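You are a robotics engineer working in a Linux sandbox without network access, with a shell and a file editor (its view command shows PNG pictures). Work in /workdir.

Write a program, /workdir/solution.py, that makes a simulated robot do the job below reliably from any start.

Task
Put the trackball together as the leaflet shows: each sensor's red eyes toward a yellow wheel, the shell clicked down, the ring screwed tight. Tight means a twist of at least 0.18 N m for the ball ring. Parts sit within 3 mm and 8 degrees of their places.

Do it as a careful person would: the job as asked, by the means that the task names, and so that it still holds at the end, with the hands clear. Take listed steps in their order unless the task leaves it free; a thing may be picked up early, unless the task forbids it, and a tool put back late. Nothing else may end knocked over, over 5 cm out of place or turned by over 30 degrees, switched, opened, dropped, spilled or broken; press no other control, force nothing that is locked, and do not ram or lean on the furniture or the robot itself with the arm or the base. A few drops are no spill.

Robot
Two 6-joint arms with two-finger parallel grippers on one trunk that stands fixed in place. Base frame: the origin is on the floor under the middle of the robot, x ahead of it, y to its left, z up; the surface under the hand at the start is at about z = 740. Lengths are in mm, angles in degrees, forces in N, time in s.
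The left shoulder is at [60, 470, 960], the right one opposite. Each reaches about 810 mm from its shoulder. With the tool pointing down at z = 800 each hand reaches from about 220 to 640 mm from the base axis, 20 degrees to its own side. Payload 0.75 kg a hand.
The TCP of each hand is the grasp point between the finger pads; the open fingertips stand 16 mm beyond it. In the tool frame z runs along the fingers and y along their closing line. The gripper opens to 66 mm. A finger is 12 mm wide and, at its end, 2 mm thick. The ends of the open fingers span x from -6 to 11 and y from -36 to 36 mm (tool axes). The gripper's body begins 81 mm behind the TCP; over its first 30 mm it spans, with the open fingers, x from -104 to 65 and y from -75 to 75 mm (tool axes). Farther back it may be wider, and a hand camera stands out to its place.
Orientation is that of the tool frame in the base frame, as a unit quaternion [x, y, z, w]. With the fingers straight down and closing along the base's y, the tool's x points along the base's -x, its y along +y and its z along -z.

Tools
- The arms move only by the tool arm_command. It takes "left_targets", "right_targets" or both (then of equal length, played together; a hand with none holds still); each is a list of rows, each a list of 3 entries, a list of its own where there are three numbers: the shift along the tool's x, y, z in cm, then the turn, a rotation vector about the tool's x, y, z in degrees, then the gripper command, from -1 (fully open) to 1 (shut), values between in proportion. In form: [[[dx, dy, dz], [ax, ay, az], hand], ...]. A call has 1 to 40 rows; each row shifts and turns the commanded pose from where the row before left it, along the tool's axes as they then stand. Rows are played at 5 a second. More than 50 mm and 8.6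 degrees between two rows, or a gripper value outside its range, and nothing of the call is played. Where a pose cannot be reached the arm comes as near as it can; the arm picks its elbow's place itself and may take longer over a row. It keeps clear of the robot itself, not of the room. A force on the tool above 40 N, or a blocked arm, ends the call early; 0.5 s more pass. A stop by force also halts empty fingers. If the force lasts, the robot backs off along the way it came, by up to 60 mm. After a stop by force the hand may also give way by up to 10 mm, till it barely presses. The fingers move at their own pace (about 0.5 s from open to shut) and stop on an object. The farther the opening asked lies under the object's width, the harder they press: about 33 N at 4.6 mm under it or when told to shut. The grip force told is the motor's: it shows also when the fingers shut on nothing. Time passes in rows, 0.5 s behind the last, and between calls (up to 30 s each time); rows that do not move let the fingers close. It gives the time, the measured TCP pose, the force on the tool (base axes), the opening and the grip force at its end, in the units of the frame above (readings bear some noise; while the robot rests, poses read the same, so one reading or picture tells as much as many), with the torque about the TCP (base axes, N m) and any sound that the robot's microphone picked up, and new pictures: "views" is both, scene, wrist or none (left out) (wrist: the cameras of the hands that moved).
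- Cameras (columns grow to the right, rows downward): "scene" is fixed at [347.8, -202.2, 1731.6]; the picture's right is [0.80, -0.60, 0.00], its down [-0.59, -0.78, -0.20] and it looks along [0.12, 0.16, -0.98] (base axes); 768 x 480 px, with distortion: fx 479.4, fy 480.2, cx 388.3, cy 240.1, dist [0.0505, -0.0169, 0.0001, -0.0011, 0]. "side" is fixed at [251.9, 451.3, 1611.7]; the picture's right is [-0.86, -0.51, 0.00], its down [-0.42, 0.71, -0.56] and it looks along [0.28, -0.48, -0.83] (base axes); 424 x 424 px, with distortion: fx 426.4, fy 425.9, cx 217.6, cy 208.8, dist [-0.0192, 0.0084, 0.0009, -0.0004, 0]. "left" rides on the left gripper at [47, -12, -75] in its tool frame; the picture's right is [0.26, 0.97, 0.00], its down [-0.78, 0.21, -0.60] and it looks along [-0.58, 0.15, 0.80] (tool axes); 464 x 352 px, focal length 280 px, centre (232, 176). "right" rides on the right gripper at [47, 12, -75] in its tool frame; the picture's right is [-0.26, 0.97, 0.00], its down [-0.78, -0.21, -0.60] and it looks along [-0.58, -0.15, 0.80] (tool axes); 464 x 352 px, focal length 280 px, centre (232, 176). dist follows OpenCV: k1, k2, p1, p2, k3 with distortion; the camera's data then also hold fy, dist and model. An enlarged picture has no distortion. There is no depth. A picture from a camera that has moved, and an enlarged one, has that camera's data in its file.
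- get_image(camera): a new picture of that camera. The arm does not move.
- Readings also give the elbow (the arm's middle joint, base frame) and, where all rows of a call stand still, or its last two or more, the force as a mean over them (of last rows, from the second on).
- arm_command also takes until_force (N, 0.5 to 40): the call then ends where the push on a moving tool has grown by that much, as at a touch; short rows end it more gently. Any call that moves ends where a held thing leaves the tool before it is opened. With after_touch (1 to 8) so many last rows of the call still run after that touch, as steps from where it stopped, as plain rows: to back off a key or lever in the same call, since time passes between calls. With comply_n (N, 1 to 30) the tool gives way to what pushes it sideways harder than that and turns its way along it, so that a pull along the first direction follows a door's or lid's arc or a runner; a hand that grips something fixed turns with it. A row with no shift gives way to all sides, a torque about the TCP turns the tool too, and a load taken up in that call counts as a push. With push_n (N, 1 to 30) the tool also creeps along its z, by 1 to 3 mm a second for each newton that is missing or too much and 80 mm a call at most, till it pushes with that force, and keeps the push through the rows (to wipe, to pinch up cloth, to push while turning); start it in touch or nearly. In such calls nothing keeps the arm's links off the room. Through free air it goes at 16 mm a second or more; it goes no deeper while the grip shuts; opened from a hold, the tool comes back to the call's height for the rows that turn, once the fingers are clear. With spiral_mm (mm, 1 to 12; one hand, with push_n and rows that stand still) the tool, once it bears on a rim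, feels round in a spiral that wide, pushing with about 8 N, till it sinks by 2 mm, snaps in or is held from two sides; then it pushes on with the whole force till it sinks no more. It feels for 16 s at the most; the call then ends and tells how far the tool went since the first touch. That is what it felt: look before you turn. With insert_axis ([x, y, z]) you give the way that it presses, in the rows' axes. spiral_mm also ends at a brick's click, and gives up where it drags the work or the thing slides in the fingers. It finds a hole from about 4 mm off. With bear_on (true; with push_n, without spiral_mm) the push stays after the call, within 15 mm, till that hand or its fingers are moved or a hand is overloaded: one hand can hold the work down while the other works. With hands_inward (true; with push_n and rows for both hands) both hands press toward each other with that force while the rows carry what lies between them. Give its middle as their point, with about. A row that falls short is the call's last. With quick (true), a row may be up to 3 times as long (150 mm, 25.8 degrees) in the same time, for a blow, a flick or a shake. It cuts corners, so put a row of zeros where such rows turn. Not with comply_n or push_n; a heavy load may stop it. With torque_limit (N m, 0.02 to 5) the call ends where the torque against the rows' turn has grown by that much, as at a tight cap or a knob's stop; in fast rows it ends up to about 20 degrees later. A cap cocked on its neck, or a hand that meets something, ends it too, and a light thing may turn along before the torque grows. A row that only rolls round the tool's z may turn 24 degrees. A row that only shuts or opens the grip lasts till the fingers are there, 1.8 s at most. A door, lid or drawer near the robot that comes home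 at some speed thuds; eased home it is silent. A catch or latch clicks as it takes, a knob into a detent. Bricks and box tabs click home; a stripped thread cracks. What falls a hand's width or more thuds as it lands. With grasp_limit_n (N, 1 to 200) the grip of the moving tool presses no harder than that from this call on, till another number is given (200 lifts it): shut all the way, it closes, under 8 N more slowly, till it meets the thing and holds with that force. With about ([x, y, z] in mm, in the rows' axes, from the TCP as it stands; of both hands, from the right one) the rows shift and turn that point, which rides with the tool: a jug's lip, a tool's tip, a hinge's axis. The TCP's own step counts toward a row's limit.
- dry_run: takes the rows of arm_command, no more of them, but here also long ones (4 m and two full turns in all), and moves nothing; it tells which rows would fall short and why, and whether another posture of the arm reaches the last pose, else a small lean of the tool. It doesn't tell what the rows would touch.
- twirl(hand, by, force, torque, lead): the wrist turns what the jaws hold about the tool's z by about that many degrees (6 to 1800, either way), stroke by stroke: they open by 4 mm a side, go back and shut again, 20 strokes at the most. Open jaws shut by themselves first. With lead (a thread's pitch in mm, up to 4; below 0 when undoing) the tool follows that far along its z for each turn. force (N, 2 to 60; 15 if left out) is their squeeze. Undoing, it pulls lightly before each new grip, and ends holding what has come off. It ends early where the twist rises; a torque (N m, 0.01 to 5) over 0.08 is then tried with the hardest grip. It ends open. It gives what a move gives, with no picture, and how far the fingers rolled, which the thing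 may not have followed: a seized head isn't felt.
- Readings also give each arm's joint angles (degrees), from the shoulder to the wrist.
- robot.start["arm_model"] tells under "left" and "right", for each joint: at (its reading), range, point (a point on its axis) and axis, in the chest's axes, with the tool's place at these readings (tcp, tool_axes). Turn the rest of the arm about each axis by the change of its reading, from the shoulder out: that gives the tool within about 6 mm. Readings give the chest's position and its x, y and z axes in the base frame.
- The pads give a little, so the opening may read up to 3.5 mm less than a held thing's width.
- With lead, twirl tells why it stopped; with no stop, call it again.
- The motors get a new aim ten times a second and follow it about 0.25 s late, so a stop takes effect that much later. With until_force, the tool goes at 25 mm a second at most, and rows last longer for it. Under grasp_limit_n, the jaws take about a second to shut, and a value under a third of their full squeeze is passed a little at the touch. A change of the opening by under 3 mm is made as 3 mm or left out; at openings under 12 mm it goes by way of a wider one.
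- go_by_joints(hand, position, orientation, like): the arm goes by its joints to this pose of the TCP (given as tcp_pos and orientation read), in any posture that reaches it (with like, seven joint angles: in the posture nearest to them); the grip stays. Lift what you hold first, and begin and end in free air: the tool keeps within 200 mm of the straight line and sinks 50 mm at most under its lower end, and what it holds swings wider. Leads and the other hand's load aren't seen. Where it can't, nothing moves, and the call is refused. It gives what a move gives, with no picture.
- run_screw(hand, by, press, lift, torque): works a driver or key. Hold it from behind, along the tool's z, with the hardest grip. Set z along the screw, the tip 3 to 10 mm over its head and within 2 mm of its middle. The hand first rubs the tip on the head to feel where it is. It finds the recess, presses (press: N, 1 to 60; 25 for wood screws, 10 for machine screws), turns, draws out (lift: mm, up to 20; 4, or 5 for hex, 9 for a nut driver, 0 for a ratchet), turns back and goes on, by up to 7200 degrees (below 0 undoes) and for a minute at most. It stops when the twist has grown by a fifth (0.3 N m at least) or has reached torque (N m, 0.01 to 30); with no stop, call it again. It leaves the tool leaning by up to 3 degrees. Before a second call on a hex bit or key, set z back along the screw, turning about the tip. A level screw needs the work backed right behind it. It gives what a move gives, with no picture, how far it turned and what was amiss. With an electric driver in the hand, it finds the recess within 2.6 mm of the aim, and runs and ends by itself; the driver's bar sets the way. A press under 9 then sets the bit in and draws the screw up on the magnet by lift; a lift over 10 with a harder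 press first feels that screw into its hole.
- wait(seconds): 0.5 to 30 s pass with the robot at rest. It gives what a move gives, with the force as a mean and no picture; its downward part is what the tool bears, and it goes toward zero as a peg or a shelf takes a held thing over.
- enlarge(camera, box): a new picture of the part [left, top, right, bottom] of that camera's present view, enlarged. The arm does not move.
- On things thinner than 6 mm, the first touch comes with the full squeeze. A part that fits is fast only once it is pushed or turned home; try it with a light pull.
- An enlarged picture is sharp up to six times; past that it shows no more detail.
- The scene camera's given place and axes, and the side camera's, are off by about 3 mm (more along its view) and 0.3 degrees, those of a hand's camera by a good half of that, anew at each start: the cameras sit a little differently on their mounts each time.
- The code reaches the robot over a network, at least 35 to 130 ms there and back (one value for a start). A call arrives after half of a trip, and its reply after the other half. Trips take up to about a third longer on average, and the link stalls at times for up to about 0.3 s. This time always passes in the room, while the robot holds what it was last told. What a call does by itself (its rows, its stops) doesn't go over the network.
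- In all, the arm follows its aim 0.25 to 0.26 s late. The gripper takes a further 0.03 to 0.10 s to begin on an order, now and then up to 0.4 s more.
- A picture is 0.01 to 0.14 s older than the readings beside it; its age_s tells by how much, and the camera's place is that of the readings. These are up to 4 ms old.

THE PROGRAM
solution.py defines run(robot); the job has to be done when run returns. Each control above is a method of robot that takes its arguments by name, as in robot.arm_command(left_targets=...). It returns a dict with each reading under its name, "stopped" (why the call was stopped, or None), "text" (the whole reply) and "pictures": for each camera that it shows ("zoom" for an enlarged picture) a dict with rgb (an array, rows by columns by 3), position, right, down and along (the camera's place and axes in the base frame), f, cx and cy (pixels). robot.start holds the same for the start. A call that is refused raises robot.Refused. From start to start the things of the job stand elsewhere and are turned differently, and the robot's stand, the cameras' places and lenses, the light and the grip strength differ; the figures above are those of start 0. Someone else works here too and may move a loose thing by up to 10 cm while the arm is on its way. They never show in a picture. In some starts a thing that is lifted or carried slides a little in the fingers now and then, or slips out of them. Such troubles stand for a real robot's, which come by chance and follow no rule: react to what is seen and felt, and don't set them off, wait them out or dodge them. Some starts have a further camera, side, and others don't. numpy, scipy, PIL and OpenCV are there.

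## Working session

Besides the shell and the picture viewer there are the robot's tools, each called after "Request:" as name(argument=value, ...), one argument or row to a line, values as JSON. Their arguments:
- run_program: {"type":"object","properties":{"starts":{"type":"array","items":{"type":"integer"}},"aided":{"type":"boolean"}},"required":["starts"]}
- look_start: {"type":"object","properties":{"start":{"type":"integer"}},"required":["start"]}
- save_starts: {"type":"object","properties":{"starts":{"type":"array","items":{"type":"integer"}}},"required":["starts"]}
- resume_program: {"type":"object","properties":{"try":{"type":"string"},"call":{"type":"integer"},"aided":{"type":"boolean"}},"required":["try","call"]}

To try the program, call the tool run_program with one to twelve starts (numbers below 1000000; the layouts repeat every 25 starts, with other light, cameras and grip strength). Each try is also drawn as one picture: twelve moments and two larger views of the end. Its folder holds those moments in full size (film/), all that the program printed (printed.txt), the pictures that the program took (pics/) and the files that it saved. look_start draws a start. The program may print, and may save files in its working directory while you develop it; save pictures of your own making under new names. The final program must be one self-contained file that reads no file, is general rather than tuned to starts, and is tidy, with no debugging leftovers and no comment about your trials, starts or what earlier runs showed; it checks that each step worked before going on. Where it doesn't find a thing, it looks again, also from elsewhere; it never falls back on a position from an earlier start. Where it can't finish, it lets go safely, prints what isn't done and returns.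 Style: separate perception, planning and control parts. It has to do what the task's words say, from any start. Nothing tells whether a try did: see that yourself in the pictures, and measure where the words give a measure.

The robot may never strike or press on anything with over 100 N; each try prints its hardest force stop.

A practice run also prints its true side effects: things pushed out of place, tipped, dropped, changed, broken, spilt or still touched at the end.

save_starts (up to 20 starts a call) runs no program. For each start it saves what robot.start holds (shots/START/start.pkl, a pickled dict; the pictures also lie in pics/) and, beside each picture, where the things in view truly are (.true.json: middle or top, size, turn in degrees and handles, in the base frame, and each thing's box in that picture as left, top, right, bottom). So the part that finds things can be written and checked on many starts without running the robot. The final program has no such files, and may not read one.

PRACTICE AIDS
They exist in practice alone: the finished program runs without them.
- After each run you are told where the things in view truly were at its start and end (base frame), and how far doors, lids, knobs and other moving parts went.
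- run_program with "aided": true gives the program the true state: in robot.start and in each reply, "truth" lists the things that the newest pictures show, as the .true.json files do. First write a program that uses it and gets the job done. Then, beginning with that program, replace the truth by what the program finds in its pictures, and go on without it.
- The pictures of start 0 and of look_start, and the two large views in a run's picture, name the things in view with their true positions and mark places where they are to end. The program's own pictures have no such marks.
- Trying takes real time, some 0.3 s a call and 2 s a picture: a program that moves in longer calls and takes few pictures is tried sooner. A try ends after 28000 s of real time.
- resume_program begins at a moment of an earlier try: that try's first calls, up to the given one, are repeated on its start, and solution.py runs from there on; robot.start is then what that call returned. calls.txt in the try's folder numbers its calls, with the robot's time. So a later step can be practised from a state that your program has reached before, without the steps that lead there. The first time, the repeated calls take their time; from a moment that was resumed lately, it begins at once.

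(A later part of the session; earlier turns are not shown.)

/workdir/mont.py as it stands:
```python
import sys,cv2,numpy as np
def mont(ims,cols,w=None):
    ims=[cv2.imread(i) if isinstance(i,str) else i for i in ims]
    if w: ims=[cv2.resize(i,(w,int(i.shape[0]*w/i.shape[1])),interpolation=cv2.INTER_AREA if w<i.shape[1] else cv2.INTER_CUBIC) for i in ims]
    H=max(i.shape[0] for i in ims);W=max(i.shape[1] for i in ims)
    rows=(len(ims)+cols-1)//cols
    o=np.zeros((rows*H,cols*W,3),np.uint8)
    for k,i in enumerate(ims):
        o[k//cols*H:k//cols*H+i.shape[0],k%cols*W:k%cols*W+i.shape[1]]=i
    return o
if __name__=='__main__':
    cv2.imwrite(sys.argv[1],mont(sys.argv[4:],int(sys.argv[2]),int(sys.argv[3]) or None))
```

```bash
cd /workdir; cat $(ls -d runs/* | tail -1)/printed.txt
```

```text
/workdir/runs/005_start0 2
start 0.0 [278.3, 80.6, 1048.3] [ 1.15  0.57 -0.11] [0.3, 1.0, 0.1] [0.02, 0.02, 0.01] [60.7, 18.5, 0.0, 67.2, 0.0, 95.6, 60.5] 66.0 None
zero 0.8 [278.2, 81.1, 1047.9] [ 1.26  0.69 -0.23] [-2.7, 3.4, -2.4] [-0.1, -0.07, 0.03] [60.7, 18.5, 0.0, 67.3, 0.0, 95.6, 60.5] 66.0 None
zero 1.5 [278.2, 81.1, 1048.0] [ 1.26  0.69 -0.23] [-2.4, 4.1, -3.7] [-0.05, -0.09, 0.0] [60.7, 18.5, 0.0, 67.3, 0.0, 95.7, 60.5] 66.0 None
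zero 2.3 [278.2, 81.0, 1048.1] [ 1.26  0.69 -0.23] [-2.0, 4.5, -2.5] [-0.06, -0.08, -0.02] [60.7, 18.5, 0.0, 67.3, 0.0, 95.7, 60.5] 66.0 None
zero 3.0 [278.2, 81.0, 1048.2] [ 1.26  0.69 -0.23] [-2.4, 3.4, -3.1] [-0.05, -0.07, 0.0] [60.7, 18.5, 0.0, 67.2, 0.0, 95.7, 60.5] 66.0 None
time_s: 3.0
left_tcp_pos: [278.2, 81.0, 1048.2]
left_orientation: [0.002, 1.0, 0.011, -0.006]
left_ft_force: [-2.4, 3.4, -3.1]
left_mean force: [-1.82, 3.85, -2.61]
left_wrist_torque: [-0.05, -0.07, 0.0]
left_gripper_width: 66.0
left_grip_force: 0.0
left_joint angles: [60.7, 18.5, 0.0, 67.2, 0.0, 95.7, 60.5]
left_elbow: [134.0, 338.0, 1226.1]
right_tcp_pos: [308.0, -173.4, 1080.9]
right_orientation: [-0.003, 1.0, -0.008, -0.006]
right_ft_force: [-1.4, -1.1, -0.8]
right_mean force: [-1.37, -1.08, -0.61]
right_wrist_torque: [0.01, -0.05, 0.0]
right_gripper_width: 66.0
right_grip_force: 0.0
right_joint angles: [50.1, 6.3, 0.0, 78.1, 0.0, 96.8, 49.7]
right_elbow: [119.3, -398.9, 1252.0]
left joints allow a turn about the tool's z of: [230.0, -110.0]
chest position: [0.0, 0.1, 960.0]
chest axes: [[1.0, 0.0, 0.0], [0.0, 1.0, 0.0], [0.0, 0.0, 1.0]]
['stopped', 'text', 'time_s', 'left_tcp_pos', 'left_orientation', 'left_ft_force', 'left_mean force', 'left_wrist_torque', 'left_gripper_width', 'left_grip_force', 'left_joint angles', 'left_elbow', 'right_tcp_pos', 'right_orientation', 'right_ft_force', 'right_mean force', 'right_wrist_torque', 'right_gripper_width', 'right_grip_force', 'right_joint angles', 'right_elbow', "left joints allow a turn about the tool's z of", 'chest position', 'chest axes', 'pictures']
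go 5.6 [371.8, 83.3, 849.8] [ 1.15  0.92 -0.11] [-6.5, 7.0, 0.4] [0.08, 0.01, 0.1] [51.2, 36.4, 0.0, 76.6, 0.0, 68.6, 51.0] 66.0 None
zero 6.3 [372.3, 82.8, 849.7] [ 1.15  0.8  -0.23] [-6.3, 6.7, 1.8] [0.12, -0.01, 0.11] [51.1, 36.4, 0.0, 76.5, 0.0, 68.5, 50.9] 66.0 None
zero 7.1 [372.2, 82.7, 849.4] [ 1.15  0.8  -0.23] [-5.6, 5.0, 0.4] [0.08, 0.03, 0.06] [51.1, 36.4, 0.0, 76.5, 0.0, 68.5, 50.9] 66.0 None
zero 7.9 [372.3, 82.6, 849.4] [ 1.15  0.8  -0.23] [-4.2, 5.9, 1.9] [0.1, 0.04, 0.07] [51.1, 36.4, 0.0, 76.5, 0.0, 68.5, 50.9] 66.0 None
wait 10.4 [372.7, 82.5, 849.4] [ 1.03  0.8  -0.11] [-4.1, 5.7, 0.5] [0.08, 0.0, 0.08] [51.1, 36.5, 0.0, 76.4, 0.0, 68.5, 50.9] 66.0 None
ax0 1 11.2 [372.9, 82.2, 849.7] [ 1.03  0.8  -0.11] [-4.9, 4.3, 1.4] [0.05, 0.01, 0.09] [51.1, 36.5, 0.0, 76.4, 0.0, 68.5, 50.9] 66.0 None
ax0 1 11.9 [373.2, 81.8, 849.7] [ 0.92  0.69 -0.11] [-1.2, 1.1, 1.3] [0.13, 0.02, 0.03] [51.1, 36.5, 0.0, 76.4, 0.0, 68.4, 50.9] 66.0 None
ax0 1 12.7 [373.3, 81.7, 849.6] [ 0.92  0.69 -0.11] [-1.1, 0.3, 1.9] [0.08, 0.02, 0.03] [51.1, 36.5, 0.0, 76.4, 0.0, 68.3, 50.9] 66.0 None
ax0 1 13.5 [373.2, 81.7, 849.5] [ 0.92  0.69 -0.11] [2.4, -1.1, 0.5] [0.11, 0.03, -0.01] [51.1, 36.5, 0.0, 76.4, 0.0, 68.3, 50.9] 66.0 None
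ax0 1 14.2 [372.8, 82.3, 848.7] [ 1.03  0.8  -0.11] [2.9, -4.3, 0.5] [0.13, 0.05, -0.06] [51.1, 36.5, 0.0, 76.6, 0.0, 68.2, 50.9] 66.0 None
ax0 1 15.0 [372.7, 82.4, 848.6] [ 1.03  0.8  -0.11] [3.9, -3.8, 1.0] [0.07, 0.07, -0.03] [51.1, 36.5, 0.0, 76.6, 0.0, 68.2, 50.9] 66.0 None
ax0 1 15.7 [372.0, 83.0, 847.5] [ 1.15  0.8  -0.11] [4.5, -4.4, 0.6] [0.11, 0.1, -0.07] [51.1, 36.5, 0.0, 76.8, 0.0, 68.1, 50.9] 66.0 None
ax0 1 16.5 [370.7, 84.5, 845.1] [ 1.15  1.03 -0.11] [5.3, -5.3, -0.3] [0.09, 0.02, -0.1] [51.1, 36.5, 0.0, 77.3, 0.0, 67.8, 50.9] 66.0 None
ax0 1 17.2 [370.2, 84.2, 844.9] [ 1.15  1.03 -0.11] [4.2, -4.7, -0.2] [0.03, -0.04, -0.14] [51.2, 36.5, 0.0, 77.4, 0.0, 67.7, 51.0] 66.0 None
ax0 1 18.0 [369.2, 85.2, 843.5] [ 1.37  1.15 -0.11] [5.9, -6.7, -0.7] [0.06, 0.05, -0.1] [51.2, 36.5, 0.0, 77.7, 0.0, 67.6, 51.0] 66.0 None
ax0 1 18.8 [367.4, 85.7, 841.7] [ 1.6   1.15 -0.11] [7.1, -7.5, -2.1] [0.07, 0.03, -0.12] [51.3, 36.5, 0.0, 78.1, 0.0, 67.5, 51.1] 66.0 None
ax0 1 19.5 [367.1, 85.3, 841.8] [ 1.49  1.15 -0.11] [5.9, -6.6, -1.3] [0.09, 0.01, -0.14] [51.4, 36.4, 0.0, 78.1, 0.0, 67.5, 51.2] 66.0 None
ax0 -1 20.3 [367.0, 85.4, 841.8] [ 1.49  1.15 -0.11] [2.6, -3.6, -2.7] [-0.02, 0.0, -0.11] [51.4, 36.4, 0.0, 78.1, 0.0, 67.5, 51.2] 66.0 None
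ax0 -1 21.0 [367.0, 85.3, 841.9] [ 1.49  1.15 -0.11] [4.0, -3.6, -2.5] [0.01, 0.0, -0.04] [51.4, 36.4, 0.0, 78.1, 0.0, 67.5, 51.2] 66.0 None
ax0 -1 21.8 [366.9, 85.3, 842.0] [ 1.49  1.15 -0.11] [3.3, -4.5, -2.2] [0.03, -0.02, -0.04] [51.4, 36.4, 0.0, 78.1, 0.0, 67.5, 51.2] 66.0 None
ax0 -1 22.5 [366.8, 85.3, 842.3] [ 1.49  1.15 -0.11] [0.5, -0.6, -2.7] [-0.07, -0.07, 0.0] [51.4, 36.4, 0.0, 78.1, 0.0, 67.5, 51.2] 66.0 None
ax0 -1 23.3 [366.6, 85.6, 842.4] [ 1.6   1.26 -0.11] [-2.0, 2.2, -1.8] [-0.05, -0.05, -0.05] [51.4, 36.4, 0.0, 78.1, 0.0, 67.7, 51.2] 66.0 None
ax0 -1 24.1 [367.5, 84.9, 843.6] [ 1.49  1.15 -0.11] [-4.0, 4.5, -1.3] [-0.05, -0.08, 0.04] [51.4, 36.4, 0.0, 77.8, 0.0, 67.7, 51.2] 66.0 None
ax0 -1 24.8 [367.7, 84.5, 844.5] [ 1.49  1.15 -0.11] [-4.4, 5.0, -1.7] [-0.05, -0.08, 0.06] [51.4, 36.4, 0.0, 77.7, 0.0, 67.9, 51.2] 66.0 None
ax0 -1 25.6 [368.5, 83.2, 845.7] [ 1.26  1.03 -0.11] [-5.7, 5.8, -0.4] [-0.03, -0.09, 0.1] [51.4, 36.4, 0.0, 77.4, 0.0, 67.9, 51.2] 66.0 None
ax0 -1 26.4 [368.9, 83.2, 846.4] [ 1.26  1.03 -0.23] [-5.1, 5.7, -1.1] [-0.04, -0.06, 0.08] [51.4, 36.4, 0.0, 77.2, 0.0, 68.1, 51.2] 66.0 None
ax0 -1 27.1 [369.5, 83.1, 847.0] [ 1.26  1.03 -0.23] [-6.3, 6.0, 0.1] [-0.08, -0.06, 0.07] [51.3, 36.4, 0.0, 77.1, 0.0, 68.1, 51.0] 66.0 None
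ax0 -1 27.9 [371.2, 82.4, 848.5] [ 1.03  0.8  -0.23] [-7.0, 7.1, 0.4] [-0.08, -0.09, 0.1] [51.3, 36.4, 0.0, 76.8, 0.0, 68.2, 51.0] 66.0 None
ax0 -1 28.6 [372.1, 81.9, 849.0] [ 1.03  0.8  -0.23] [-7.1, 7.1, 1.6] [-0.06, -0.08, 0.09] [51.2, 36.5, 0.0, 76.5, 0.0, 68.4, 50.9] 66.0 None
ax1 1 29.4 [372.8, 82.5, 848.9] [ 1.03  0.8  -0.23] [-1.3, 1.9, 0.3] [0.05, 0.01, 0.1] [51.1, 36.5, 0.0, 76.4, 0.0, 68.4, 50.8] 66.0 None
ax1 1 30.2 [373.1, 82.4, 848.9] [ 1.03  0.8  -0.23] [-0.4, -0.4, 1.9] [0.06, 0.02, 0.13] [51.1, 36.5, 0.0, 76.4, 0.0, 68.3, 50.8] 66.0 None
ax1 1 30.9 [373.7, 82.7, 848.9] [ 0.92  0.69 -0.34] [3.2, -4.3, 1.0] [0.11, 0.04, 0.09] [51.0, 36.5, 0.0, 76.5, 0.0, 68.2, 50.7] 66.0 None
ax1 1 31.7 [374.0, 84.8, 847.2] [ 1.03  0.8  -0.23] [3.3, -4.9, 0.3] [0.11, 0.08, 0.09] [50.8, 36.5, 0.0, 76.8, 0.0, 68.0, 50.5] 66.0 None
ax1 1 32.5 [374.0, 84.9, 847.1] [ 1.03  0.8  -0.23] [3.4, -4.8, 0.8] [0.07, 0.05, 0.11] [50.8, 36.5, 0.0, 76.8, 0.0, 68.0, 50.5] 66.0 None
ax1 1 33.2 [373.8, 86.1, 845.0] [ 1.15  0.92 -0.34] [5.0, -5.1, -0.1] [0.06, 0.01, 0.1] [50.7, 36.5, 0.0, 77.2, 0.0, 67.8, 50.4] 66.0 None
ax1 1 34.0 [374.4, 87.5, 844.2] [ 1.26  1.03 -0.23] [4.5, -6.8, -0.6] [0.07, 0.05, 0.08] [50.6, 36.5, 0.0, 77.4, 0.0, 67.7, 50.3] 66.0 None
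ax1 1 34.7 [374.0, 88.1, 843.4] [ 1.26  1.15 -0.23] [4.7, -7.0, -0.4] [0.1, 0.05, 0.09] [50.6, 36.5, 0.0, 77.6, 0.0, 67.6, 50.3] 66.0 None
ax1 1 35.5 [373.6, 89.8, 842.0] [ 1.37  1.26 -0.23] [5.6, -7.5, -0.7] [0.09, 0.05, 0.09] [50.5, 36.5, 0.0, 77.9, 0.0, 67.5, 50.2] 66.0 None
ax1 1 36.3 [373.3, 91.6, 840.0] [ 1.6   1.26 -0.23] [4.5, -7.5, -2.0] [0.03, 0.01, 0.1] [50.4, 36.5, 0.0, 78.4, 0.0, 67.2, 50.1] 66.0 None
ax1 1 37.1 [373.5, 91.8, 840.1] [ 1.6   1.26 -0.23] [4.2, -7.3, -3.2] [-0.05, -0.08, 0.08] [50.3, 36.5, 0.0, 78.4, 0.0, 67.2, 50.0] 66.0 None
ax1 1 37.9 [373.6, 92.9, 840.3] [ 1.6   1.26 -0.23] [7.3, -8.5, -2.3] [0.05, 0.06, 0.1] [50.3, 36.3, 0.0, 78.6, 0.0, 67.2, 49.9] 66.0 None
ax1 -1 38.6 [373.8, 93.2, 840.4] [ 1.6   1.26 -0.23] [3.0, -4.8, -3.8] [-0.05, -0.08, 0.08] [50.2, 36.3, 0.0, 78.6, 0.0, 67.2, 49.9] 66.0 None
ax1 -1 39.4 [373.5, 93.5, 840.6] [ 1.72  1.37 -0.23] [0.4, 0.6, -2.0] [-0.08, -0.08, 0.05] [50.2, 36.3, 0.0, 78.6, 0.0, 67.4, 49.9] 66.0 None
ax1 -1 40.1 [373.6, 93.5, 840.8] [ 1.72  1.37 -0.23] [-2.0, 0.3, -2.4] [-0.04, -0.04, -0.01] [50.2, 36.3, 0.0, 78.6, 0.0, 67.4, 49.9] 66.0 None
ax1 -1 40.9 [373.6, 93.5, 840.9] [ 1.72  1.37 -0.23] [-2.6, 2.9, -2.4] [-0.05, -0.03, 0.01] [50.2, 36.3, 0.0, 78.6, 0.0, 67.4, 49.9] 66.0 None
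ax1 -1 41.6 [374.4, 92.4, 843.1] [ 1.6   1.26 -0.23] [-3.3, 3.5, -3.0] [-0.04, -0.09, -0.04] [50.2, 36.3, 0.0, 78.2, 0.0, 67.7, 49.9] 66.0 None
ax1 -1 42.4 [375.0, 92.1, 843.5] [ 1.49  1.26 -0.23] [-3.3, 4.7, -1.2] [-0.05, -0.09, -0.05] [50.2, 36.3, 0.0, 78.0, 0.0, 67.7, 49.9] 66.0 None
ax1 -1 43.2 [375.3, 91.2, 845.1] [ 1.37  1.15 -0.23] [-3.9, 6.7, -0.8] [-0.03, -0.07, -0.08] [50.2, 36.3, 0.0, 77.7, 0.1, 67.8, 49.9] 66.0 None
ax1 -1 43.9 [375.5, 90.9, 845.6] [ 1.37  1.15 -0.23] [-4.6, 6.2, -1.1] [-0.06, -0.07, -0.07] [50.2, 36.3, 0.0, 77.6, 0.1, 67.9, 49.9] 66.0 None
ax1 -1 44.7 [376.2, 90.1, 847.0] [ 1.26  1.15 -0.23] [-4.3, 7.0, -0.8] [-0.05, -0.02, -0.1] [50.2, 36.3, 0.0, 77.4, 0.1, 68.1, 50.0] 66.0 None
ax1 -1 45.5 [376.7, 89.5, 847.3] [ 1.15  1.03 -0.11] [-5.2, 6.0, 0.2] [0.03, 0.0, -0.11] [50.2, 36.3, 0.0, 77.2, 0.1, 68.1, 50.0] 66.0 None
ax1 -1 46.2 [378.0, 88.1, 848.7] [ 1.03  0.8  -0.11] [-5.6, 8.2, 1.2] [-0.03, -0.05, -0.08] [50.2, 36.3, 0.0, 76.8, 0.1, 68.2, 50.0] 66.0 None
ax1 -1 47.0 [377.9, 86.6, 849.1] [ 1.03  0.8  -0.11] [-5.8, 7.2, 0.2] [-0.07, -0.06, -0.09] [50.3, 36.5, 0.0, 76.5, 0.1, 68.4, 50.1] 66.0 None
ax2 1 47.8 [377.9, 86.5, 849.1] [ 1.03  0.8  -0.11] [-6.1, 7.4, 1.1] [0.03, -0.01, -0.12] [50.3, 36.5, 0.0, 76.4, 0.1, 68.4, 50.1] 66.0 None
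ax2 1 48.5 [377.9, 86.5, 848.4] [ 1.03  0.8  -0.11] [-3.4, 6.5, 1.4] [0.09, 0.04, -0.08] [50.3, 36.6, 0.0, 76.4, 0.1, 68.3, 50.1] 66.0 None
ax2 1 49.3 [378.1, 86.2, 848.2] [ 0.92  0.8  -0.11] [-3.2, 5.4, 2.0] [0.07, 0.03, -0.07] [50.4, 36.6, 0.0, 76.4, 0.1, 68.2, 50.2] 66.0 None
ax2 1 50.0 [378.4, 85.3, 848.2] [ 0.69  0.57 -0.11] [-1.0, 1.5, 2.1] [0.03, 0.06, -0.09] [50.4, 36.7, 0.0, 76.4, 0.1, 67.9, 50.2] 66.0 None
ax2 1 50.8 [378.9, 84.9, 847.4] [ 0.69  0.57 -0.11] [-1.1, 2.0, 2.7] [0.06, 0.06, -0.12] [50.4, 36.7, 0.0, 76.4, 0.1, 67.8, 50.2] 66.0 None
ax2 1 51.6 [378.9, 84.9, 846.1] [ 0.69  0.57 -0.11] [-1.7, 2.3, 1.9] [0.06, 0.07, -0.08] [50.4, 36.9, 0.0, 76.4, 0.1, 67.8, 50.2] 66.0 None
ax2 1 52.3 [379.2, 84.5, 845.6] [ 0.57  0.57 -0.23] [-0.9, 2.8, 3.4] [0.07, 0.06, -0.12] [50.4, 36.9, 0.0, 76.4, 0.1, 67.6, 50.2] 66.0 None
ax2 1 53.1 [379.2, 84.1, 845.5] [ 0.46  0.46 -0.23] [1.2, 0.5, 3.3] [0.11, 0.03, -0.14] [50.4, 36.9, 0.0, 76.4, 0.1, 67.4, 50.2] 66.0 None
ax2 1 53.8 [379.1, 84.1, 844.1] [ 0.46  0.46 -0.23] [0.1, 0.2, 2.2] [0.07, 0.04, -0.08] [50.4, 37.1, 0.0, 76.4, 0.1, 67.3, 50.2] 66.0 None
ax2 1 54.6 [379.0, 83.7, 842.8] [ 0.57  0.46 -0.23] [-0.4, 0.6, 1.6] [0.07, 0.07, -0.12] [50.4, 37.2, 0.0, 76.4, 0.1, 67.1, 50.2] 66.0 None
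ax2 1 55.4 [379.0, 83.7, 842.3] [ 0.57  0.46 -0.23] [0.0, 1.3, 2.2] [0.09, 0.06, -0.09] [50.4, 37.3, 0.0, 76.4, 0.1, 67.1, 50.2] 66.0 None
ax2 1 56.1 [379.4, 83.5, 840.9] [ 0.46  0.46 -0.23] [0.0, 1.3, 2.6] [0.07, 0.03, -0.06] [50.4, 37.4, 0.0, 76.4, 0.1, 66.9, 50.2] 66.0 None
ax2 -1 56.9 [379.3, 83.5, 840.7] [ 0.57  0.46 -0.23] [-0.5, 0.9, 1.6] [0.0, -0.02, -0.06] [50.4, 37.5, 0.0, 76.5, 0.1, 66.8, 50.2] 66.0 None
ax2 -1 57.6 [379.2, 83.6, 840.6] [ 0.57  0.46 -0.23] [-0.7, 1.7, 2.2] [-0.09, -0.07, -0.06] [50.4, 37.5, 0.0, 76.5, 0.1, 66.9, 50.2] 66.0 None
ax2 -1 58.4 [378.9, 83.9, 840.5] [ 0.69  0.57 -0.23] [0.3, 0.9, 0.7] [-0.06, -0.07, -0.04] [50.5, 37.5, 0.0, 76.5, 0.1, 67.0, 50.2] 66.0 None
ax2 -1 59.1 [378.5, 84.0, 840.1] [ 0.69  0.57 -0.23] [1.3, -1.0, 0.4] [-0.1, -0.08, -0.08] [50.5, 37.5, 0.0, 76.5, 0.1, 67.0, 50.2] 66.0 None
ax2 -1 59.9 [377.9, 84.6, 840.4] [ 0.92  0.8  -0.23] [-0.3, 1.7, -0.1] [-0.05, -0.04, -0.07] [50.5, 37.5, 0.0, 76.5, 0.1, 67.3, 50.2] 66.0 None
ax2 -1 60.7 [377.2, 85.3, 840.4] [ 1.15  1.03 -0.23] [-1.5, 2.5, -0.8] [-0.05, -0.08, -0.08] [50.5, 37.5, 0.0, 76.5, 0.1, 67.6, 50.2] 66.0 None
ax2 -1 61.4 [376.9, 85.7, 840.4] [ 1.15  1.15 -0.23] [-2.0, 2.3, -0.4] [-0.03, -0.07, -0.05] [50.5, 37.5, 0.0, 76.5, 0.1, 67.7, 50.2] 66.0 None
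ax2 -1 62.2 [376.8, 85.7, 840.5] [ 1.26  1.03 -0.23] [-1.2, 2.3, -1.9] [-0.07, -0.06, -0.04] [50.5, 37.5, 0.0, 76.5, 0.1, 67.7, 50.2] 66.0 None
ax2 -1 63.0 [376.8, 85.6, 840.6] [ 1.26  1.03 -0.23] [0.1, 0.7, -0.4] [-0.06, -0.05, -0.05] [50.5, 37.5, 0.0, 76.5, 0.1, 67.8, 50.2] 66.0 None
ax2 -1 63.7 [376.2, 86.6, 840.9] [ 1.49  1.26 -0.23] [-1.0, 3.6, -2.1] [-0.02, -0.05, -0.05] [50.5, 37.5, 0.0, 76.5, 0.1, 68.1, 50.2] 66.0 None
ax2 -1 64.6 [375.9, 86.6, 841.3] [ 1.72  1.37 -0.23] [-3.7, 3.2, -1.7] [-0.07, -0.07, -0.05] [50.5, 37.5, 0.0, 76.3, 0.1, 68.4, 50.2] 66.0 None
ax2 -1 65.3 [375.9, 86.4, 841.4] [ 1.6   1.37 -0.23] [-1.5, 2.6, -2.5] [0.02, 0.01, -0.05] [50.5, 37.4, 0.0, 76.3, 0.1, 68.4, 50.2] 66.0 None
{'stopped': None, 'text': 'left hand would fall short: row 1 (row 1: joint 2 at its end (1 is at the shoulder); short by 63.0 mm and 0.0 degrees; no clear posture reaches the last pose from here; it does with the tool turned by [-21.0, -21.0, 0.0] degrees about the base axes)', 'left hand would fall short': 'row 1 (row 1: joint 2 at its end (1 is at the shoulder); short by 63.0 mm and 0.0 degrees; no clear posture reaches the last pose from here; it does with the tool turned by [-21.0, -21.0, 0.0] degrees about the base axes)', 'pictures': {}}
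{'stopped': None, 'text': 'every row is in reach', 'every row is in reach': '', 'pictures': {}}
grip0.0 66.4 [375.9, 86.4, 841.7] [ 1.72  1.37 -0.23] [-1.9, 2.8, -1.9] [-0.09, -0.04, -0.02] [50.5, 37.4, 0.0, 76.3, 0.1, 68.5, 50.2] 33.0 None
0.0
grip0.5 67.3 [375.7, 86.6, 842.2] [ 1.72  1.37 -0.23] [-2.1, 3.6, -2.3] [-0.07, -0.04, 0.02] [50.5, 37.4, 0.0, 76.2, 0.1, 68.5, 50.2] 16.0 None
0.1
grip0.8 68.3 [375.6, 86.6, 842.4] [ 1.72  1.37 -0.23] [-2.5, 2.2, -2.0] [-0.07, -0.08, -0.01] [50.5, 37.4, 0.0, 76.2, 0.1, 68.6, 50.2] 6.0 None
0.1
grip1.0 69.1 [376.8, 85.6, 842.1] [ 1.37  1.26 -0.23] [0.7, -0.8, -1.8] [-0.05, -0.07, -0.07] [50.5, 37.4, 0.0, 76.2, 0.0, 68.2, 50.2] 0.0 None
25.5
grip-1.0 70.2 [376.8, 85.6, 842.3] [ 1.37  1.26 -0.23] [1.1, -1.4, -1.9] [0.0, -0.03, -0.04] [50.5, 37.4, 0.0, 76.2, 0.0, 68.2, 50.2] 66.0 None
0.1
```

```bash
cd /workdir; cat > kin0.py <<'E'
import numpy as np, pickle, re, ast
from scipy.spatial.transform import Rotation as Rot
np.set_printoptions(suppress=True,precision=2,linewidth=200)
J=[0,1,3,4,5,6]
class Chain:
    def __init__(s,m,chest):
        s.q0=np.radians(np.array(m['at']))[J]; s.p=np.array(m['point'])[J]+chest; s.a=np.array(m['axis'])[J]; s.a/=np.linalg.norm(s.a,axis=1)[:,None]
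        s.T0=np.eye(4); s.T0[:3,:3]=Rot.from_matrix(np.array(m['tool_axes']).T).as_matrix(); s.T0[:3,3]=np.array(m['tcp'])+chest
    def fk(s,q):
        T=np.eye(4); ax=[];pt=[]
        for i in range(6):
            ax.append(T[:3,:3]@s.a[i]); pt.append(T[:3,:3]@s.p[i]+T[:3,3])
            E=np.eye(4); E[:3,:3]=Rot.from_rotvec(s.a[i]*(q[i]-s.q0[i])).as_matrix(); E[:3,3]=s.p[i]-E[:3,:3]@s.p[i]
            T=T@E
        T=T@s.T0
        Jm=np.array([np.r_[np.cross(a,T[:3,3]-p),a] for a,p in zip(ax,pt)]).T
        return T,Jm
    def ik(s,Tg,q):
        q=q.copy()
        for _ in range(30):
            T,Jm=s.fk(q); e=np.r_[Tg[:3,3]-T[:3,3],Rot.from_matrix(Tg[:3,:3]@T[:3,:3].T).as_rotvec()]
            q+=np.linalg.solve(Jm,e)
            if np.abs(e).max()<1e-6: break
        return q
if __name__=='__main__':
    s=pickle.load(open('shots/0/start.pkl','rb'))
    c=Chain(s['arm_model']['left'],np.array([0,0,960.]))
    cmd=c.T0.copy(); out=[]
    for l in open('runs/005_start0/printed.txt'):
        m=re.match(r'(zero|go|wait|ax\d -?1) (\S+) (\[.*?\]) (\[.*?\]) (\[.*?\]) (\[.*?\]) (\[.*?\])',l)
        if not m: continue
        tag=m[1]; pos,F,M,q=[np.array(ast.literal_eval(m[k])) for k in (3,5,6,7)]
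        q=np.radians(q[J])
        d=np.zeros(3)
        if tag=='go': d=np.array([-100,0,200.])
        if tag[:2]=='ax': d[int(tag[2])]=int(tag[4:])
        cmd[:3,3]+=cmd[:3,:3]@d
        T,Jm=c.fk(q); qc=c.ik(cmd,q)
        tau=Jm.T@np.r_[F/1000,M]
        out.append(np.r_[np.degrees(qc-q),tau])
        print(tag.ljust(7),T[:3,3]-pos,np.degrees(qc-q),tau)
    out=np.array(out)[5:]
    for i in range(6): print(i,np.polyfit(out[:,i],out[:,6+i],1), np.corrcoef(out[:,i],out[:,6+i])[0,1])
E
python3 kin0.py | awk 'NR%2==0 || NR>80'
```

```text
zero    [-0.09  0.28 -0.1 ] [ 0.01  0.   -0.08  0.04 -0.15  0.  ] [ 0.04  1.14  1.84 -0.04  0.84  0.  ]
zero    [0.06 0.11 0.21] [ 0.01 -0.    0.02  0.04 -0.15  0.  ] [0.19 0.94 1.57 0.05 0.73 0.  ]
zero    [0.1  0.08 0.  ] [-0.35  0.37 -0.17 -0.19 -0.34 -0.29] [0.24 0.2  2.5  0.1  1.93 0.11]
zero    [0.1  0.28 0.3 ] [-0.35  0.37 -0.17 -0.19 -0.34 -0.29] [-0.29 -0.04  1.87 -0.08  1.56  0.07]
ax0 1   [-0.27  0.4  -0.39] [-0.26  0.15  0.14 -0.19 -0.44 -0.21] [0.46 0.06 1.7  0.22 1.33 0.09]
ax0 1   [-0.23  0.36 -0.31] [-0.09 -0.09  0.58 -0.19 -0.43 -0.03] [ 0.3  -0.77 -0.15  0.1   0.27  0.03]
ax0 1   [-0.21  0.35 -0.36] [ 0.09 -0.33  0.81 -0.18 -0.52  0.15] [ 0.28 -0.69 -1.64  0.02 -0.9  -0.06]
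ax0 1   [ 0.11  0.24 -0.12] [ 0.27 -0.57  1.03 -0.18 -0.61  0.32] [-0.3  -0.85 -2.   -0.16 -1.1  -0.07]
ax0 1   [ 0.01  0.02 -0.38] [ 0.35 -0.8   0.86 -0.17 -0.4   0.4 ] [-0.02 -0.63 -1.97 -0.16 -1.26 -0.14]
ax0 1   [ 0.11  0.51 -0.47] [ 0.43 -1.03  0.57 -0.17 -0.38  0.48] [-0.3  -0.12 -2.71 -0.23 -2.   -0.12]
ax0 -1  [-0.03  0.12  0.29] [ 0.33 -0.93  0.57 -0.17 -0.38  0.38] [ 0.22  0.79 -0.73  0.01 -0.92 -0.11]
ax0 -1  [0.07 0.22 0.09] [ 0.15 -0.7   0.16 -0.17 -0.2   0.2 ] [ 0.15  0.44 -1.21 -0.01 -1.12 -0.04]
ax0 -1  [-0.07  0.46 -0.28] [-0.03 -0.47 -0.27 -0.18 -0.21  0.02] [ 0.14  1.16  1.37  0.01  0.51 -0.05]
ax0 -1  [-0.19  0.34 -0.5 ] [-0.21 -0.23 -0.29 -0.18 -0.22 -0.15] [0.1  1.52 2.51 0.05 1.23 0.06]
ax0 -1  [-0.08 -0.   -0.04] [-0.39  0.01 -0.22 -0.19 -0.23 -0.33] [0.13 1.34 2.67 0.09 1.45 0.08]
ax0 -1  [-0.53 -0.13 -0.24] [-0.46  0.25 -0.26 -0.19 -0.14 -0.31] [0.41 0.79 2.93 0.21 1.86 0.1 ]
ax1 1   [ 0.05 -0.17  0.4 ] [-0.42  0.12  0.19 -0.19 -0.36 -0.26] [-0.19  0.15  0.69 -0.02  0.5   0.1 ]
ax1 1   [-0.08  0.06 -0.09] [-0.47 -0.17  0.62 -0.2  -0.39 -0.31] [ 0.02 -0.98 -1.86  0.04 -0.95  0.09]
ax1 1   [ 0.35 -0.29  0.27] [-0.42 -0.46  0.84 -0.2  -0.42 -0.25] [ 0.09 -0.97 -2.    0.11 -1.08  0.11]
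ax1 1   [-0.16 -0.01  0.32] [-0.36 -0.75  0.76 -0.2  -0.35 -0.2 ] [ 0.34 -0.55 -2.36  0.18 -1.54  0.08]
ax1 1   [-0.04 -0.13  0.16] [-0.41 -1.04  0.77 -0.21 -0.38 -0.24] [ 0.13 -0.66 -2.74  0.1  -1.77  0.09]
ax1 1   [ 0.24  0.35 -0.29] [-0.36 -1.32  0.78 -0.21 -0.3  -0.19] [ 0.62  0.48 -1.95  0.27 -1.77  0.08]
ax1 -1  [0.14 0.05 0.2 ] [-0.26 -1.12  0.58 -0.21 -0.3  -0.09] [ 0.3   1.1  -0.91  0.15 -1.24  0.08]
ax1 -1  [-0.11  0.28 -0.18] [-0.11 -0.84  0.07 -0.21 -0.28  0.06] [ 0.67  1.3   1.07  0.24  0.23 -0.01]
ax1 -1  [-0.12  0.44 -0.59] [ 0.04 -0.55 -0.04 -0.2  -0.35  0.2 ] [ 0.18  1.95  2.26 -0.    0.85 -0.04]
ax1 -1  [ 0.31 -0.46 -0.25] [ 0.18 -0.26 -0.06 -0.3  -0.22  0.35] [-0.56  1.21  2.61 -0.3   1.45 -0.08]
ax1 -1  [-0.19  0.15 -0.71] [ 0.33  0.03 -0.28 -0.3  -0.29  0.39] [-0.48  1.27  2.77 -0.24  1.57 -0.1 ]
ax1 -1  [-0.07 -0.15  0.42] [ 0.48  0.32 -0.21 -0.29 -0.16  0.54] [-0.39  0.44  2.76 -0.23  1.92 -0.08]
ax2 1   [0.08 0.03 0.2 ] [ 0.45  0.35 -0.01 -0.29 -0.38  0.51] [ 0.11  0.53  2.75 -0.08  1.94 -0.12]
ax2 1   [-0.47 -0.61  0.21] [ 0.35  0.4   0.12 -0.29 -0.47  0.41] [-0.42 -0.23  1.49 -0.23  1.32 -0.07]
ax2 1   [-0.5  -0.24  0.12] [ 0.35  0.46  0.25 -0.29 -0.36  0.41] [-0.09 -1.01  0.06 -0.12  0.54 -0.12]
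ax2 1   [-0.61 -0.07  0.16] [ 0.35  0.42  0.38 -0.29 -0.44  0.41] [-0.43 -1.3   0.04 -0.25  0.65 -0.12]
ax2 1   [-0.1  -0.16 -0.1 ] [ 0.35  0.38  0.5  -0.29 -0.42  0.41] [-0.02 -1.01 -0.49 -0.08  0.1  -0.08]
ax2 1   [ 0.19  0.01 -0.06] [ 0.34  0.34  0.62 -0.29 -0.51  0.41] [-0.32 -0.88 -0.17 -0.2   0.31 -0.09]
ax2 -1  [-0.07  0.16 -0.7 ] [ 0.34  0.14  0.52 -0.29 -0.21  0.41] [-0.03 -0.69 -0.12 -0.07  0.19 -0.06]
ax2 -1  [-0.79 -0.26 -0.49] [ 0.25 -0.02  0.4  -0.29 -0.12  0.41] [-0.36 -0.38 -0.12 -0.18  0.01 -0.04]
ax2 -1  [-0.45 -0.15 -0.37] [ 0.25 -0.18  0.28 -0.29 -0.14  0.41] [-0.35  0.17  0.45 -0.18  0.24 -0.07]
ax2 -1  [-0.34 -0.18 -0.33] [ 0.25 -0.34  0.15 -0.29 -0.26  0.41] [ 0.09  0.5   1.02 -0.04  0.54 -0.05]
ax2 -1  [-0.46  0.19 -0.52] [ 0.25 -0.5   0.02 -0.29 -0.07  0.41] [-0.21  0.18  0.18 -0.12  0.01 -0.05]
ax2 -1  [-0.18 -0.06 -0.21] [ 0.25 -0.65  0.09 -0.29 -0.38  0.41] [ 0.46  1.32  1.9   0.12  0.85 -0.05]
ax2 -1  [-0.05 -0.02  0.55] [ 0.25 -0.63  0.03 -0.29 -0.24  0.41] [-0.2   1.61  1.64 -0.12  0.59 -0.05]
0 [-0.5  -0.01] -0.5016446347989651
1 [-0.38  0.04] -0.214846058842318
2 [-4.32  1.49] -0.9235832007532693
3 [1.39 0.28] 0.4551981682276689
4 [2.73 1.03] 0.30108520010744455
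5 [-0.26  0.02] -0.9525976988571747
```

```bash
cd /workdir; cat >> kin0.py <<'E'
    X=np.c_[out[:,:6],np.ones(len(out))]
    FF=[];
    for l in open('runs/005_start0/printed.txt'):
        m=re.match(r'(zero|go|wait|ax\d -?1) (\S+) (\[.*?\]) (\[.*?\]) (\[.*?\]) (\[.*?\]) (\[.*?\])',l)
        if m: FF.append(ast.literal_eval(m[5])+ast.literal_eval(m[6]))
    FF=np.array(FF)[5:]
    X=X[:,[0,1,2,4,6]]
    A,res,_,_=np.linalg.lstsq(X,FF,rcond=None)
    print(A.T, np.sqrt(res/len(X)))
    print((np.linalg.pinv(Jm[:3].T/1000)@np.diag([43,265,227,10.4,37,10.4])*np.pi/180)[:,[0,1,2,4]])
    print((np.linalg.inv((Jm*np.array([.001]*3+[1]*3)[:,None]).T)@np.diag([43,265,227,10.4,37,10.4])*np.pi/180)[:,[0,1,2,4]])
E
python3 kin0.py | tail -16
```

```text
5 [-0.26  0.02] -0.9525976988571747
[[ 0.75 -2.65  7.97  3.74 -2.21]
 [ 1.18  3.52 -9.46 -4.91  2.63]
 [-0.28  3.57  2.45  0.19  0.21]
 [-0.04  0.04  0.05 -0.3  -0.08]
 [-0.01  0.03  0.06 -0.19 -0.08]
 [-0.24  0.    0.01  0.04  0.01]] [1.23 1.4  0.53 0.04 0.03 0.02]
[[-1.02  3.34 -5.47 -0.9 ]
 [-0.84 -4.06  6.64  1.1 ]
 [-0.   -9.57  0.53  0.65]]
[[ -1.15   9.71 -15.27   1.13]
 [ -0.95 -11.78  18.52  -1.37]
 [  0.    -6.7   -3.88   1.57]
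 [  0.19   2.39  -3.68   0.76]
 [ -0.23   1.97  -3.03   0.63]
 [ -0.01  -0.01   0.01  -0.  ]]
```

```bash
cd /workdir; cat > devlib.py <<'E'
import numpy as np, pickle, sys
from scipy.spatial.transform import Rotation as Rot
sys.path.insert(0,'/workdir')
from kin0 import Chain, J
def pose(p,R):
    T=np.eye(4); T[:3,:3]=R; T[:3,3]=p; return T
def rz(d): return Rot.from_euler('z',d,degrees=True).as_matrix()
def rv(v): return Rot.from_rotvec(v,degrees=True).as_matrix()
DOWN=np.diag([-1.,1,-1])
class Dev:
    def __init__(s,robot):
        s.r=robot; st=robot.start; s.last=st; s.log=[]
        s.chain={h:Chain(st['arm_model'][h],np.array([0,0,960.])) for h in('left','right')}
        s.cmd={h:s.read(h) for h in('left','right')}; s.g={'left':-1,'right':-1}
    def read(s,h): return pose(s.last[h+'_tcp_pos'],Rot.from_quat(s.last[h+'_orientation']).as_matrix())
    def q(s,h): return np.radians(np.array(s.last[h+'_joint angles']))[J]
    def rows(s,h,T,step=25,turn=6,n=1):
        A=s.cmd[h]; w=Rot.from_matrix(A[:3,:3].T@T[:3,:3]).as_rotvec(degrees=True)
        n=int(max(n,np.ceil(np.linalg.norm(T[:3,3]-A[:3,3])/step),np.ceil(np.linalg.norm(w)/turn)))
        out=[];P=A
        for k in range(1,n+1):
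            N=pose(A[:3,3]+(T[:3,3]-A[:3,3])*k/n,A[:3,:3]@rv(w*k/n)); D=np.linalg.inv(P)@N; P=N
            out.append([(D[:3,3]/10).tolist(),Rot.from_matrix(D[:3,:3]).as_rotvec(degrees=True).tolist(),s.g[h]])
        s.cmd[h]=T.copy(); return out
    def play(s,h,rows,tag='',**k):
        for i in range(0,len(rows),40):
            s.last=s.r.arm_command(**{h+'_targets':rows[i:i+40]},**k)
        s.note(tag,h); return s.last
    def go(s,h,T,tag='',step=25,turn=6,n=1,still=0,**k):
        rows=s.rows(h,T,step,turn,n)+[[[0,0,0],[0,0,0],s.g[h]]]*still
        return s.play(h,rows,tag,**k)
    def note(s,tag,h,pic=None):
        s.log.append(dict(tag=tag,hand=h,cmd=s.cmd[h].copy(),reply={k:v for k,v in s.last.items() if k not in('pictures','text')},pic=pic))
        if s.last.get('stopped'): print(tag,'STOPPED',s.last['stopped'])
    def shot(s,h,box=None,tag='',cam=None):
        cam=cam or h
        p=s.r.get_image(camera=cam)['pictures'][cam] if box is None else s.r.enlarge(camera=cam,box=[int(round(b)) for b in box])['pictures']['zoom']
        s.note(tag,h,p); return p
    def save(s): pickle.dump(s.log,open('log.pkl','wb'))
CAM={'left':np.array([47,-12,-75.]),'right':np.array([47,12,-75.])}
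ALONG={'left':np.array([-.58,.15,.8]),'right':np.array([-.58,-.15,.8])}
def aim(h,target,dist,R):
    a=ALONG[h]/np.linalg.norm(ALONG[h])
    return pose(np.array(target)-R@(CAM[h]+a*dist),R)
E
cat > solution.py <<'E'
import sys; sys.path.insert(0,'/workdir')
from devlib import *
def run(robot):
    d=Dev(robot); h='left'
    d.go('right',pose([280,-330,1000],DOWN))
    B=np.array([439,23,748.])
    for yaw,tilt,dist in [(0,0,230),(-45,0,230),(-90,0,230),(45,0,230),(90,0,230),(0,25,200),(-45,-20,200),(-90,-20,200),(0,0,150),(-45,0,150),(-90,0,150),(60,0,150)]:
        R=rz(yaw)@DOWN@rv([0,tilt,0])
        T=aim(h,B,dist,R)
        print(yaw,tilt,dist,T[:3,3],robot.dry_run(left_targets=[[(d.cmd[h][:3,:3].T@(T[:3,3]-d.cmd[h][:3,3])/10).tolist(),Rot.from_matrix(d.cmd[h][:3,:3].T@T[:3,:3]).as_rotvec(degrees=True).tolist(),-1]])['text'])
        if np.hypot(T[0,3]-60-200*R[0,2],T[1,3]-470-200*R[1,2])>595: continue
        d.go(h,T,still=2)
        d.shot(h,tag='base')
        w=75*280/dist
        d.shot(h,[232-w*1.32,176-w,232+w*1.32,176+w],tag='basez')
    d.go(h,pose([280,330,1000],DOWN))
    for cam in('scene','side'):
        p=robot.start['pictures'][cam]; v=B-p['position']; z=v@p['along']
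        u=np.array([p['cx']+p['f']*(v@p['right'])/z,p['cy']+p['f']*(v@p['down'])/z]); w=p['f']*90/z
        d.shot(h,[*(u-w),*(u+w)],cam=cam,tag=cam)
    d.save()
E
```

```text
(no output)
```

Request:
run_program(
  starts=[20],
)

```text
start 20: the program ran to its end; ended at 30 s after 40 calls; force stops 0; side effects: none; picture: runs/006_start20/film.png
truly, at the start (base frame, mm): trackball base middle [439.0, 23.0, 752.0], turned -171.0 degrees; encoder roller middle [469.0, 116.0, 748.0], turned -2.0 degrees; sensor board middle [577.0, 166.0, 762.0], turned -93.0 degrees; encoder roller middle [552.0, 396.0, 748.0], turned -52.0 degrees; sensor board middle [503.0, 170.0, 762.0], turned -93.0 degrees; idler roller middle [520.0, 234.0, 756.0], turned -75.0 degrees; tracker ball middle [544.0, -283.0, 773.0], turned -102.0 degrees; trackball shell middle [497.0, -147.0, 766.0], turned -15.0 degrees; ball ring middle [454.0, -308.0, 753.0], turned 167.0 degrees; shell holder middle [524.0, -205.0, 754.0], turned -102.0 degrees; roller holder middle [548.0, 220.0, 754.0], turned -93.0 degrees
truly, at the end (base frame, mm): trackball base middle [439.0, 23.0, 752.0], turned -171.0 degrees; encoder roller middle [469.0, 116.0, 748.0], turned -2.0 degrees; sensor board middle [577.0, 166.0, 762.0], turned -93.0 degrees; encoder roller middle [552.0, 396.0, 748.0], turned -52.0 degrees; sensor board middle [503.0, 170.0, 762.0], turned -93.0 degrees; idler roller middle [520.0, 234.0, 756.0], turned -75.0 degrees; tracker ball middle [544.0, -283.0, 773.0], turned -102.0 degrees; trackball shell middle [497.0, -147.0, 766.0], turned -15.0 degrees; ball ring middle [454.0, -308.0, 753.0], turned 167.0 degrees; shell holder middle [524.0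, -205.0, 754.0], turned -102.0 degrees; roller holder middle [548.0, 220.0, 754.0], turned -93.0 degrees
0 0 230 [352.53   0.48 857.1 ] every row is in reach
-45 0 230 [361.93  68.22 857.1 ] every row is in reach
-90 0 230 [416.48 109.47 857.1 ] every row is in reach
45 0 230 [393.78 -54.07 857.1 ] left hand would fall short: row 1 (row 1: the arm is stretched; short by 32.0 mm and 26.0 degrees; no clear posture reaches the last pose from here; it does with the tool turned by [-21.0, -21.0, 0.0] degrees about the base axes)
90 0 230 [461.52 -63.47 857.1 ] left hand would fall short: row 1 (row 1: joint 2 at its end (1 is at the shoulder); short by 78.0 mm and 78.0 degrees; no clear posture reaches the last pose from here)
0 25 200 [412.37   4.98 854.3 ] left hand would fall short: row 1 (row 1: the arm is stretched; short by 44.0 mm and 39.0 degrees; no clear posture reaches the last pose from here; it does with the tool turned by [-19.0, -21.0, 9.0] degrees about the base axes)
-45 -20 200 [359.79  76.73 804.34] every row is in reach
-90 -20 200 [420.98 117.   804.34] every row is in reach
0 0 150 [398.95  12.49 793.07] every row is in reach
-45 0 150 [403.25  43.88 793.07] every row is in reach
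-90 0 150 [428.49  63.05 793.07] every row is in reach
60 0 150 [428.08 -16.94 793.07] left hand would fall short: row 1 (row 1: joint 2 at its end (1 is at the shoulder); short by 9.0 mm and 14.0 degrees; no clear posture reaches the last pose from here; it does with the tool turned by [-15.0, -26.0, 0.0] degrees about the base axes)
```

```bash
cd /workdir; ls runs/006_start20/pics/*.png | wc -l; python3 mont.py v/a.png 4 0 $(ls runs/006_start20/pics/*.png | grep -v 000_ | head -16)
```

```text
22
```

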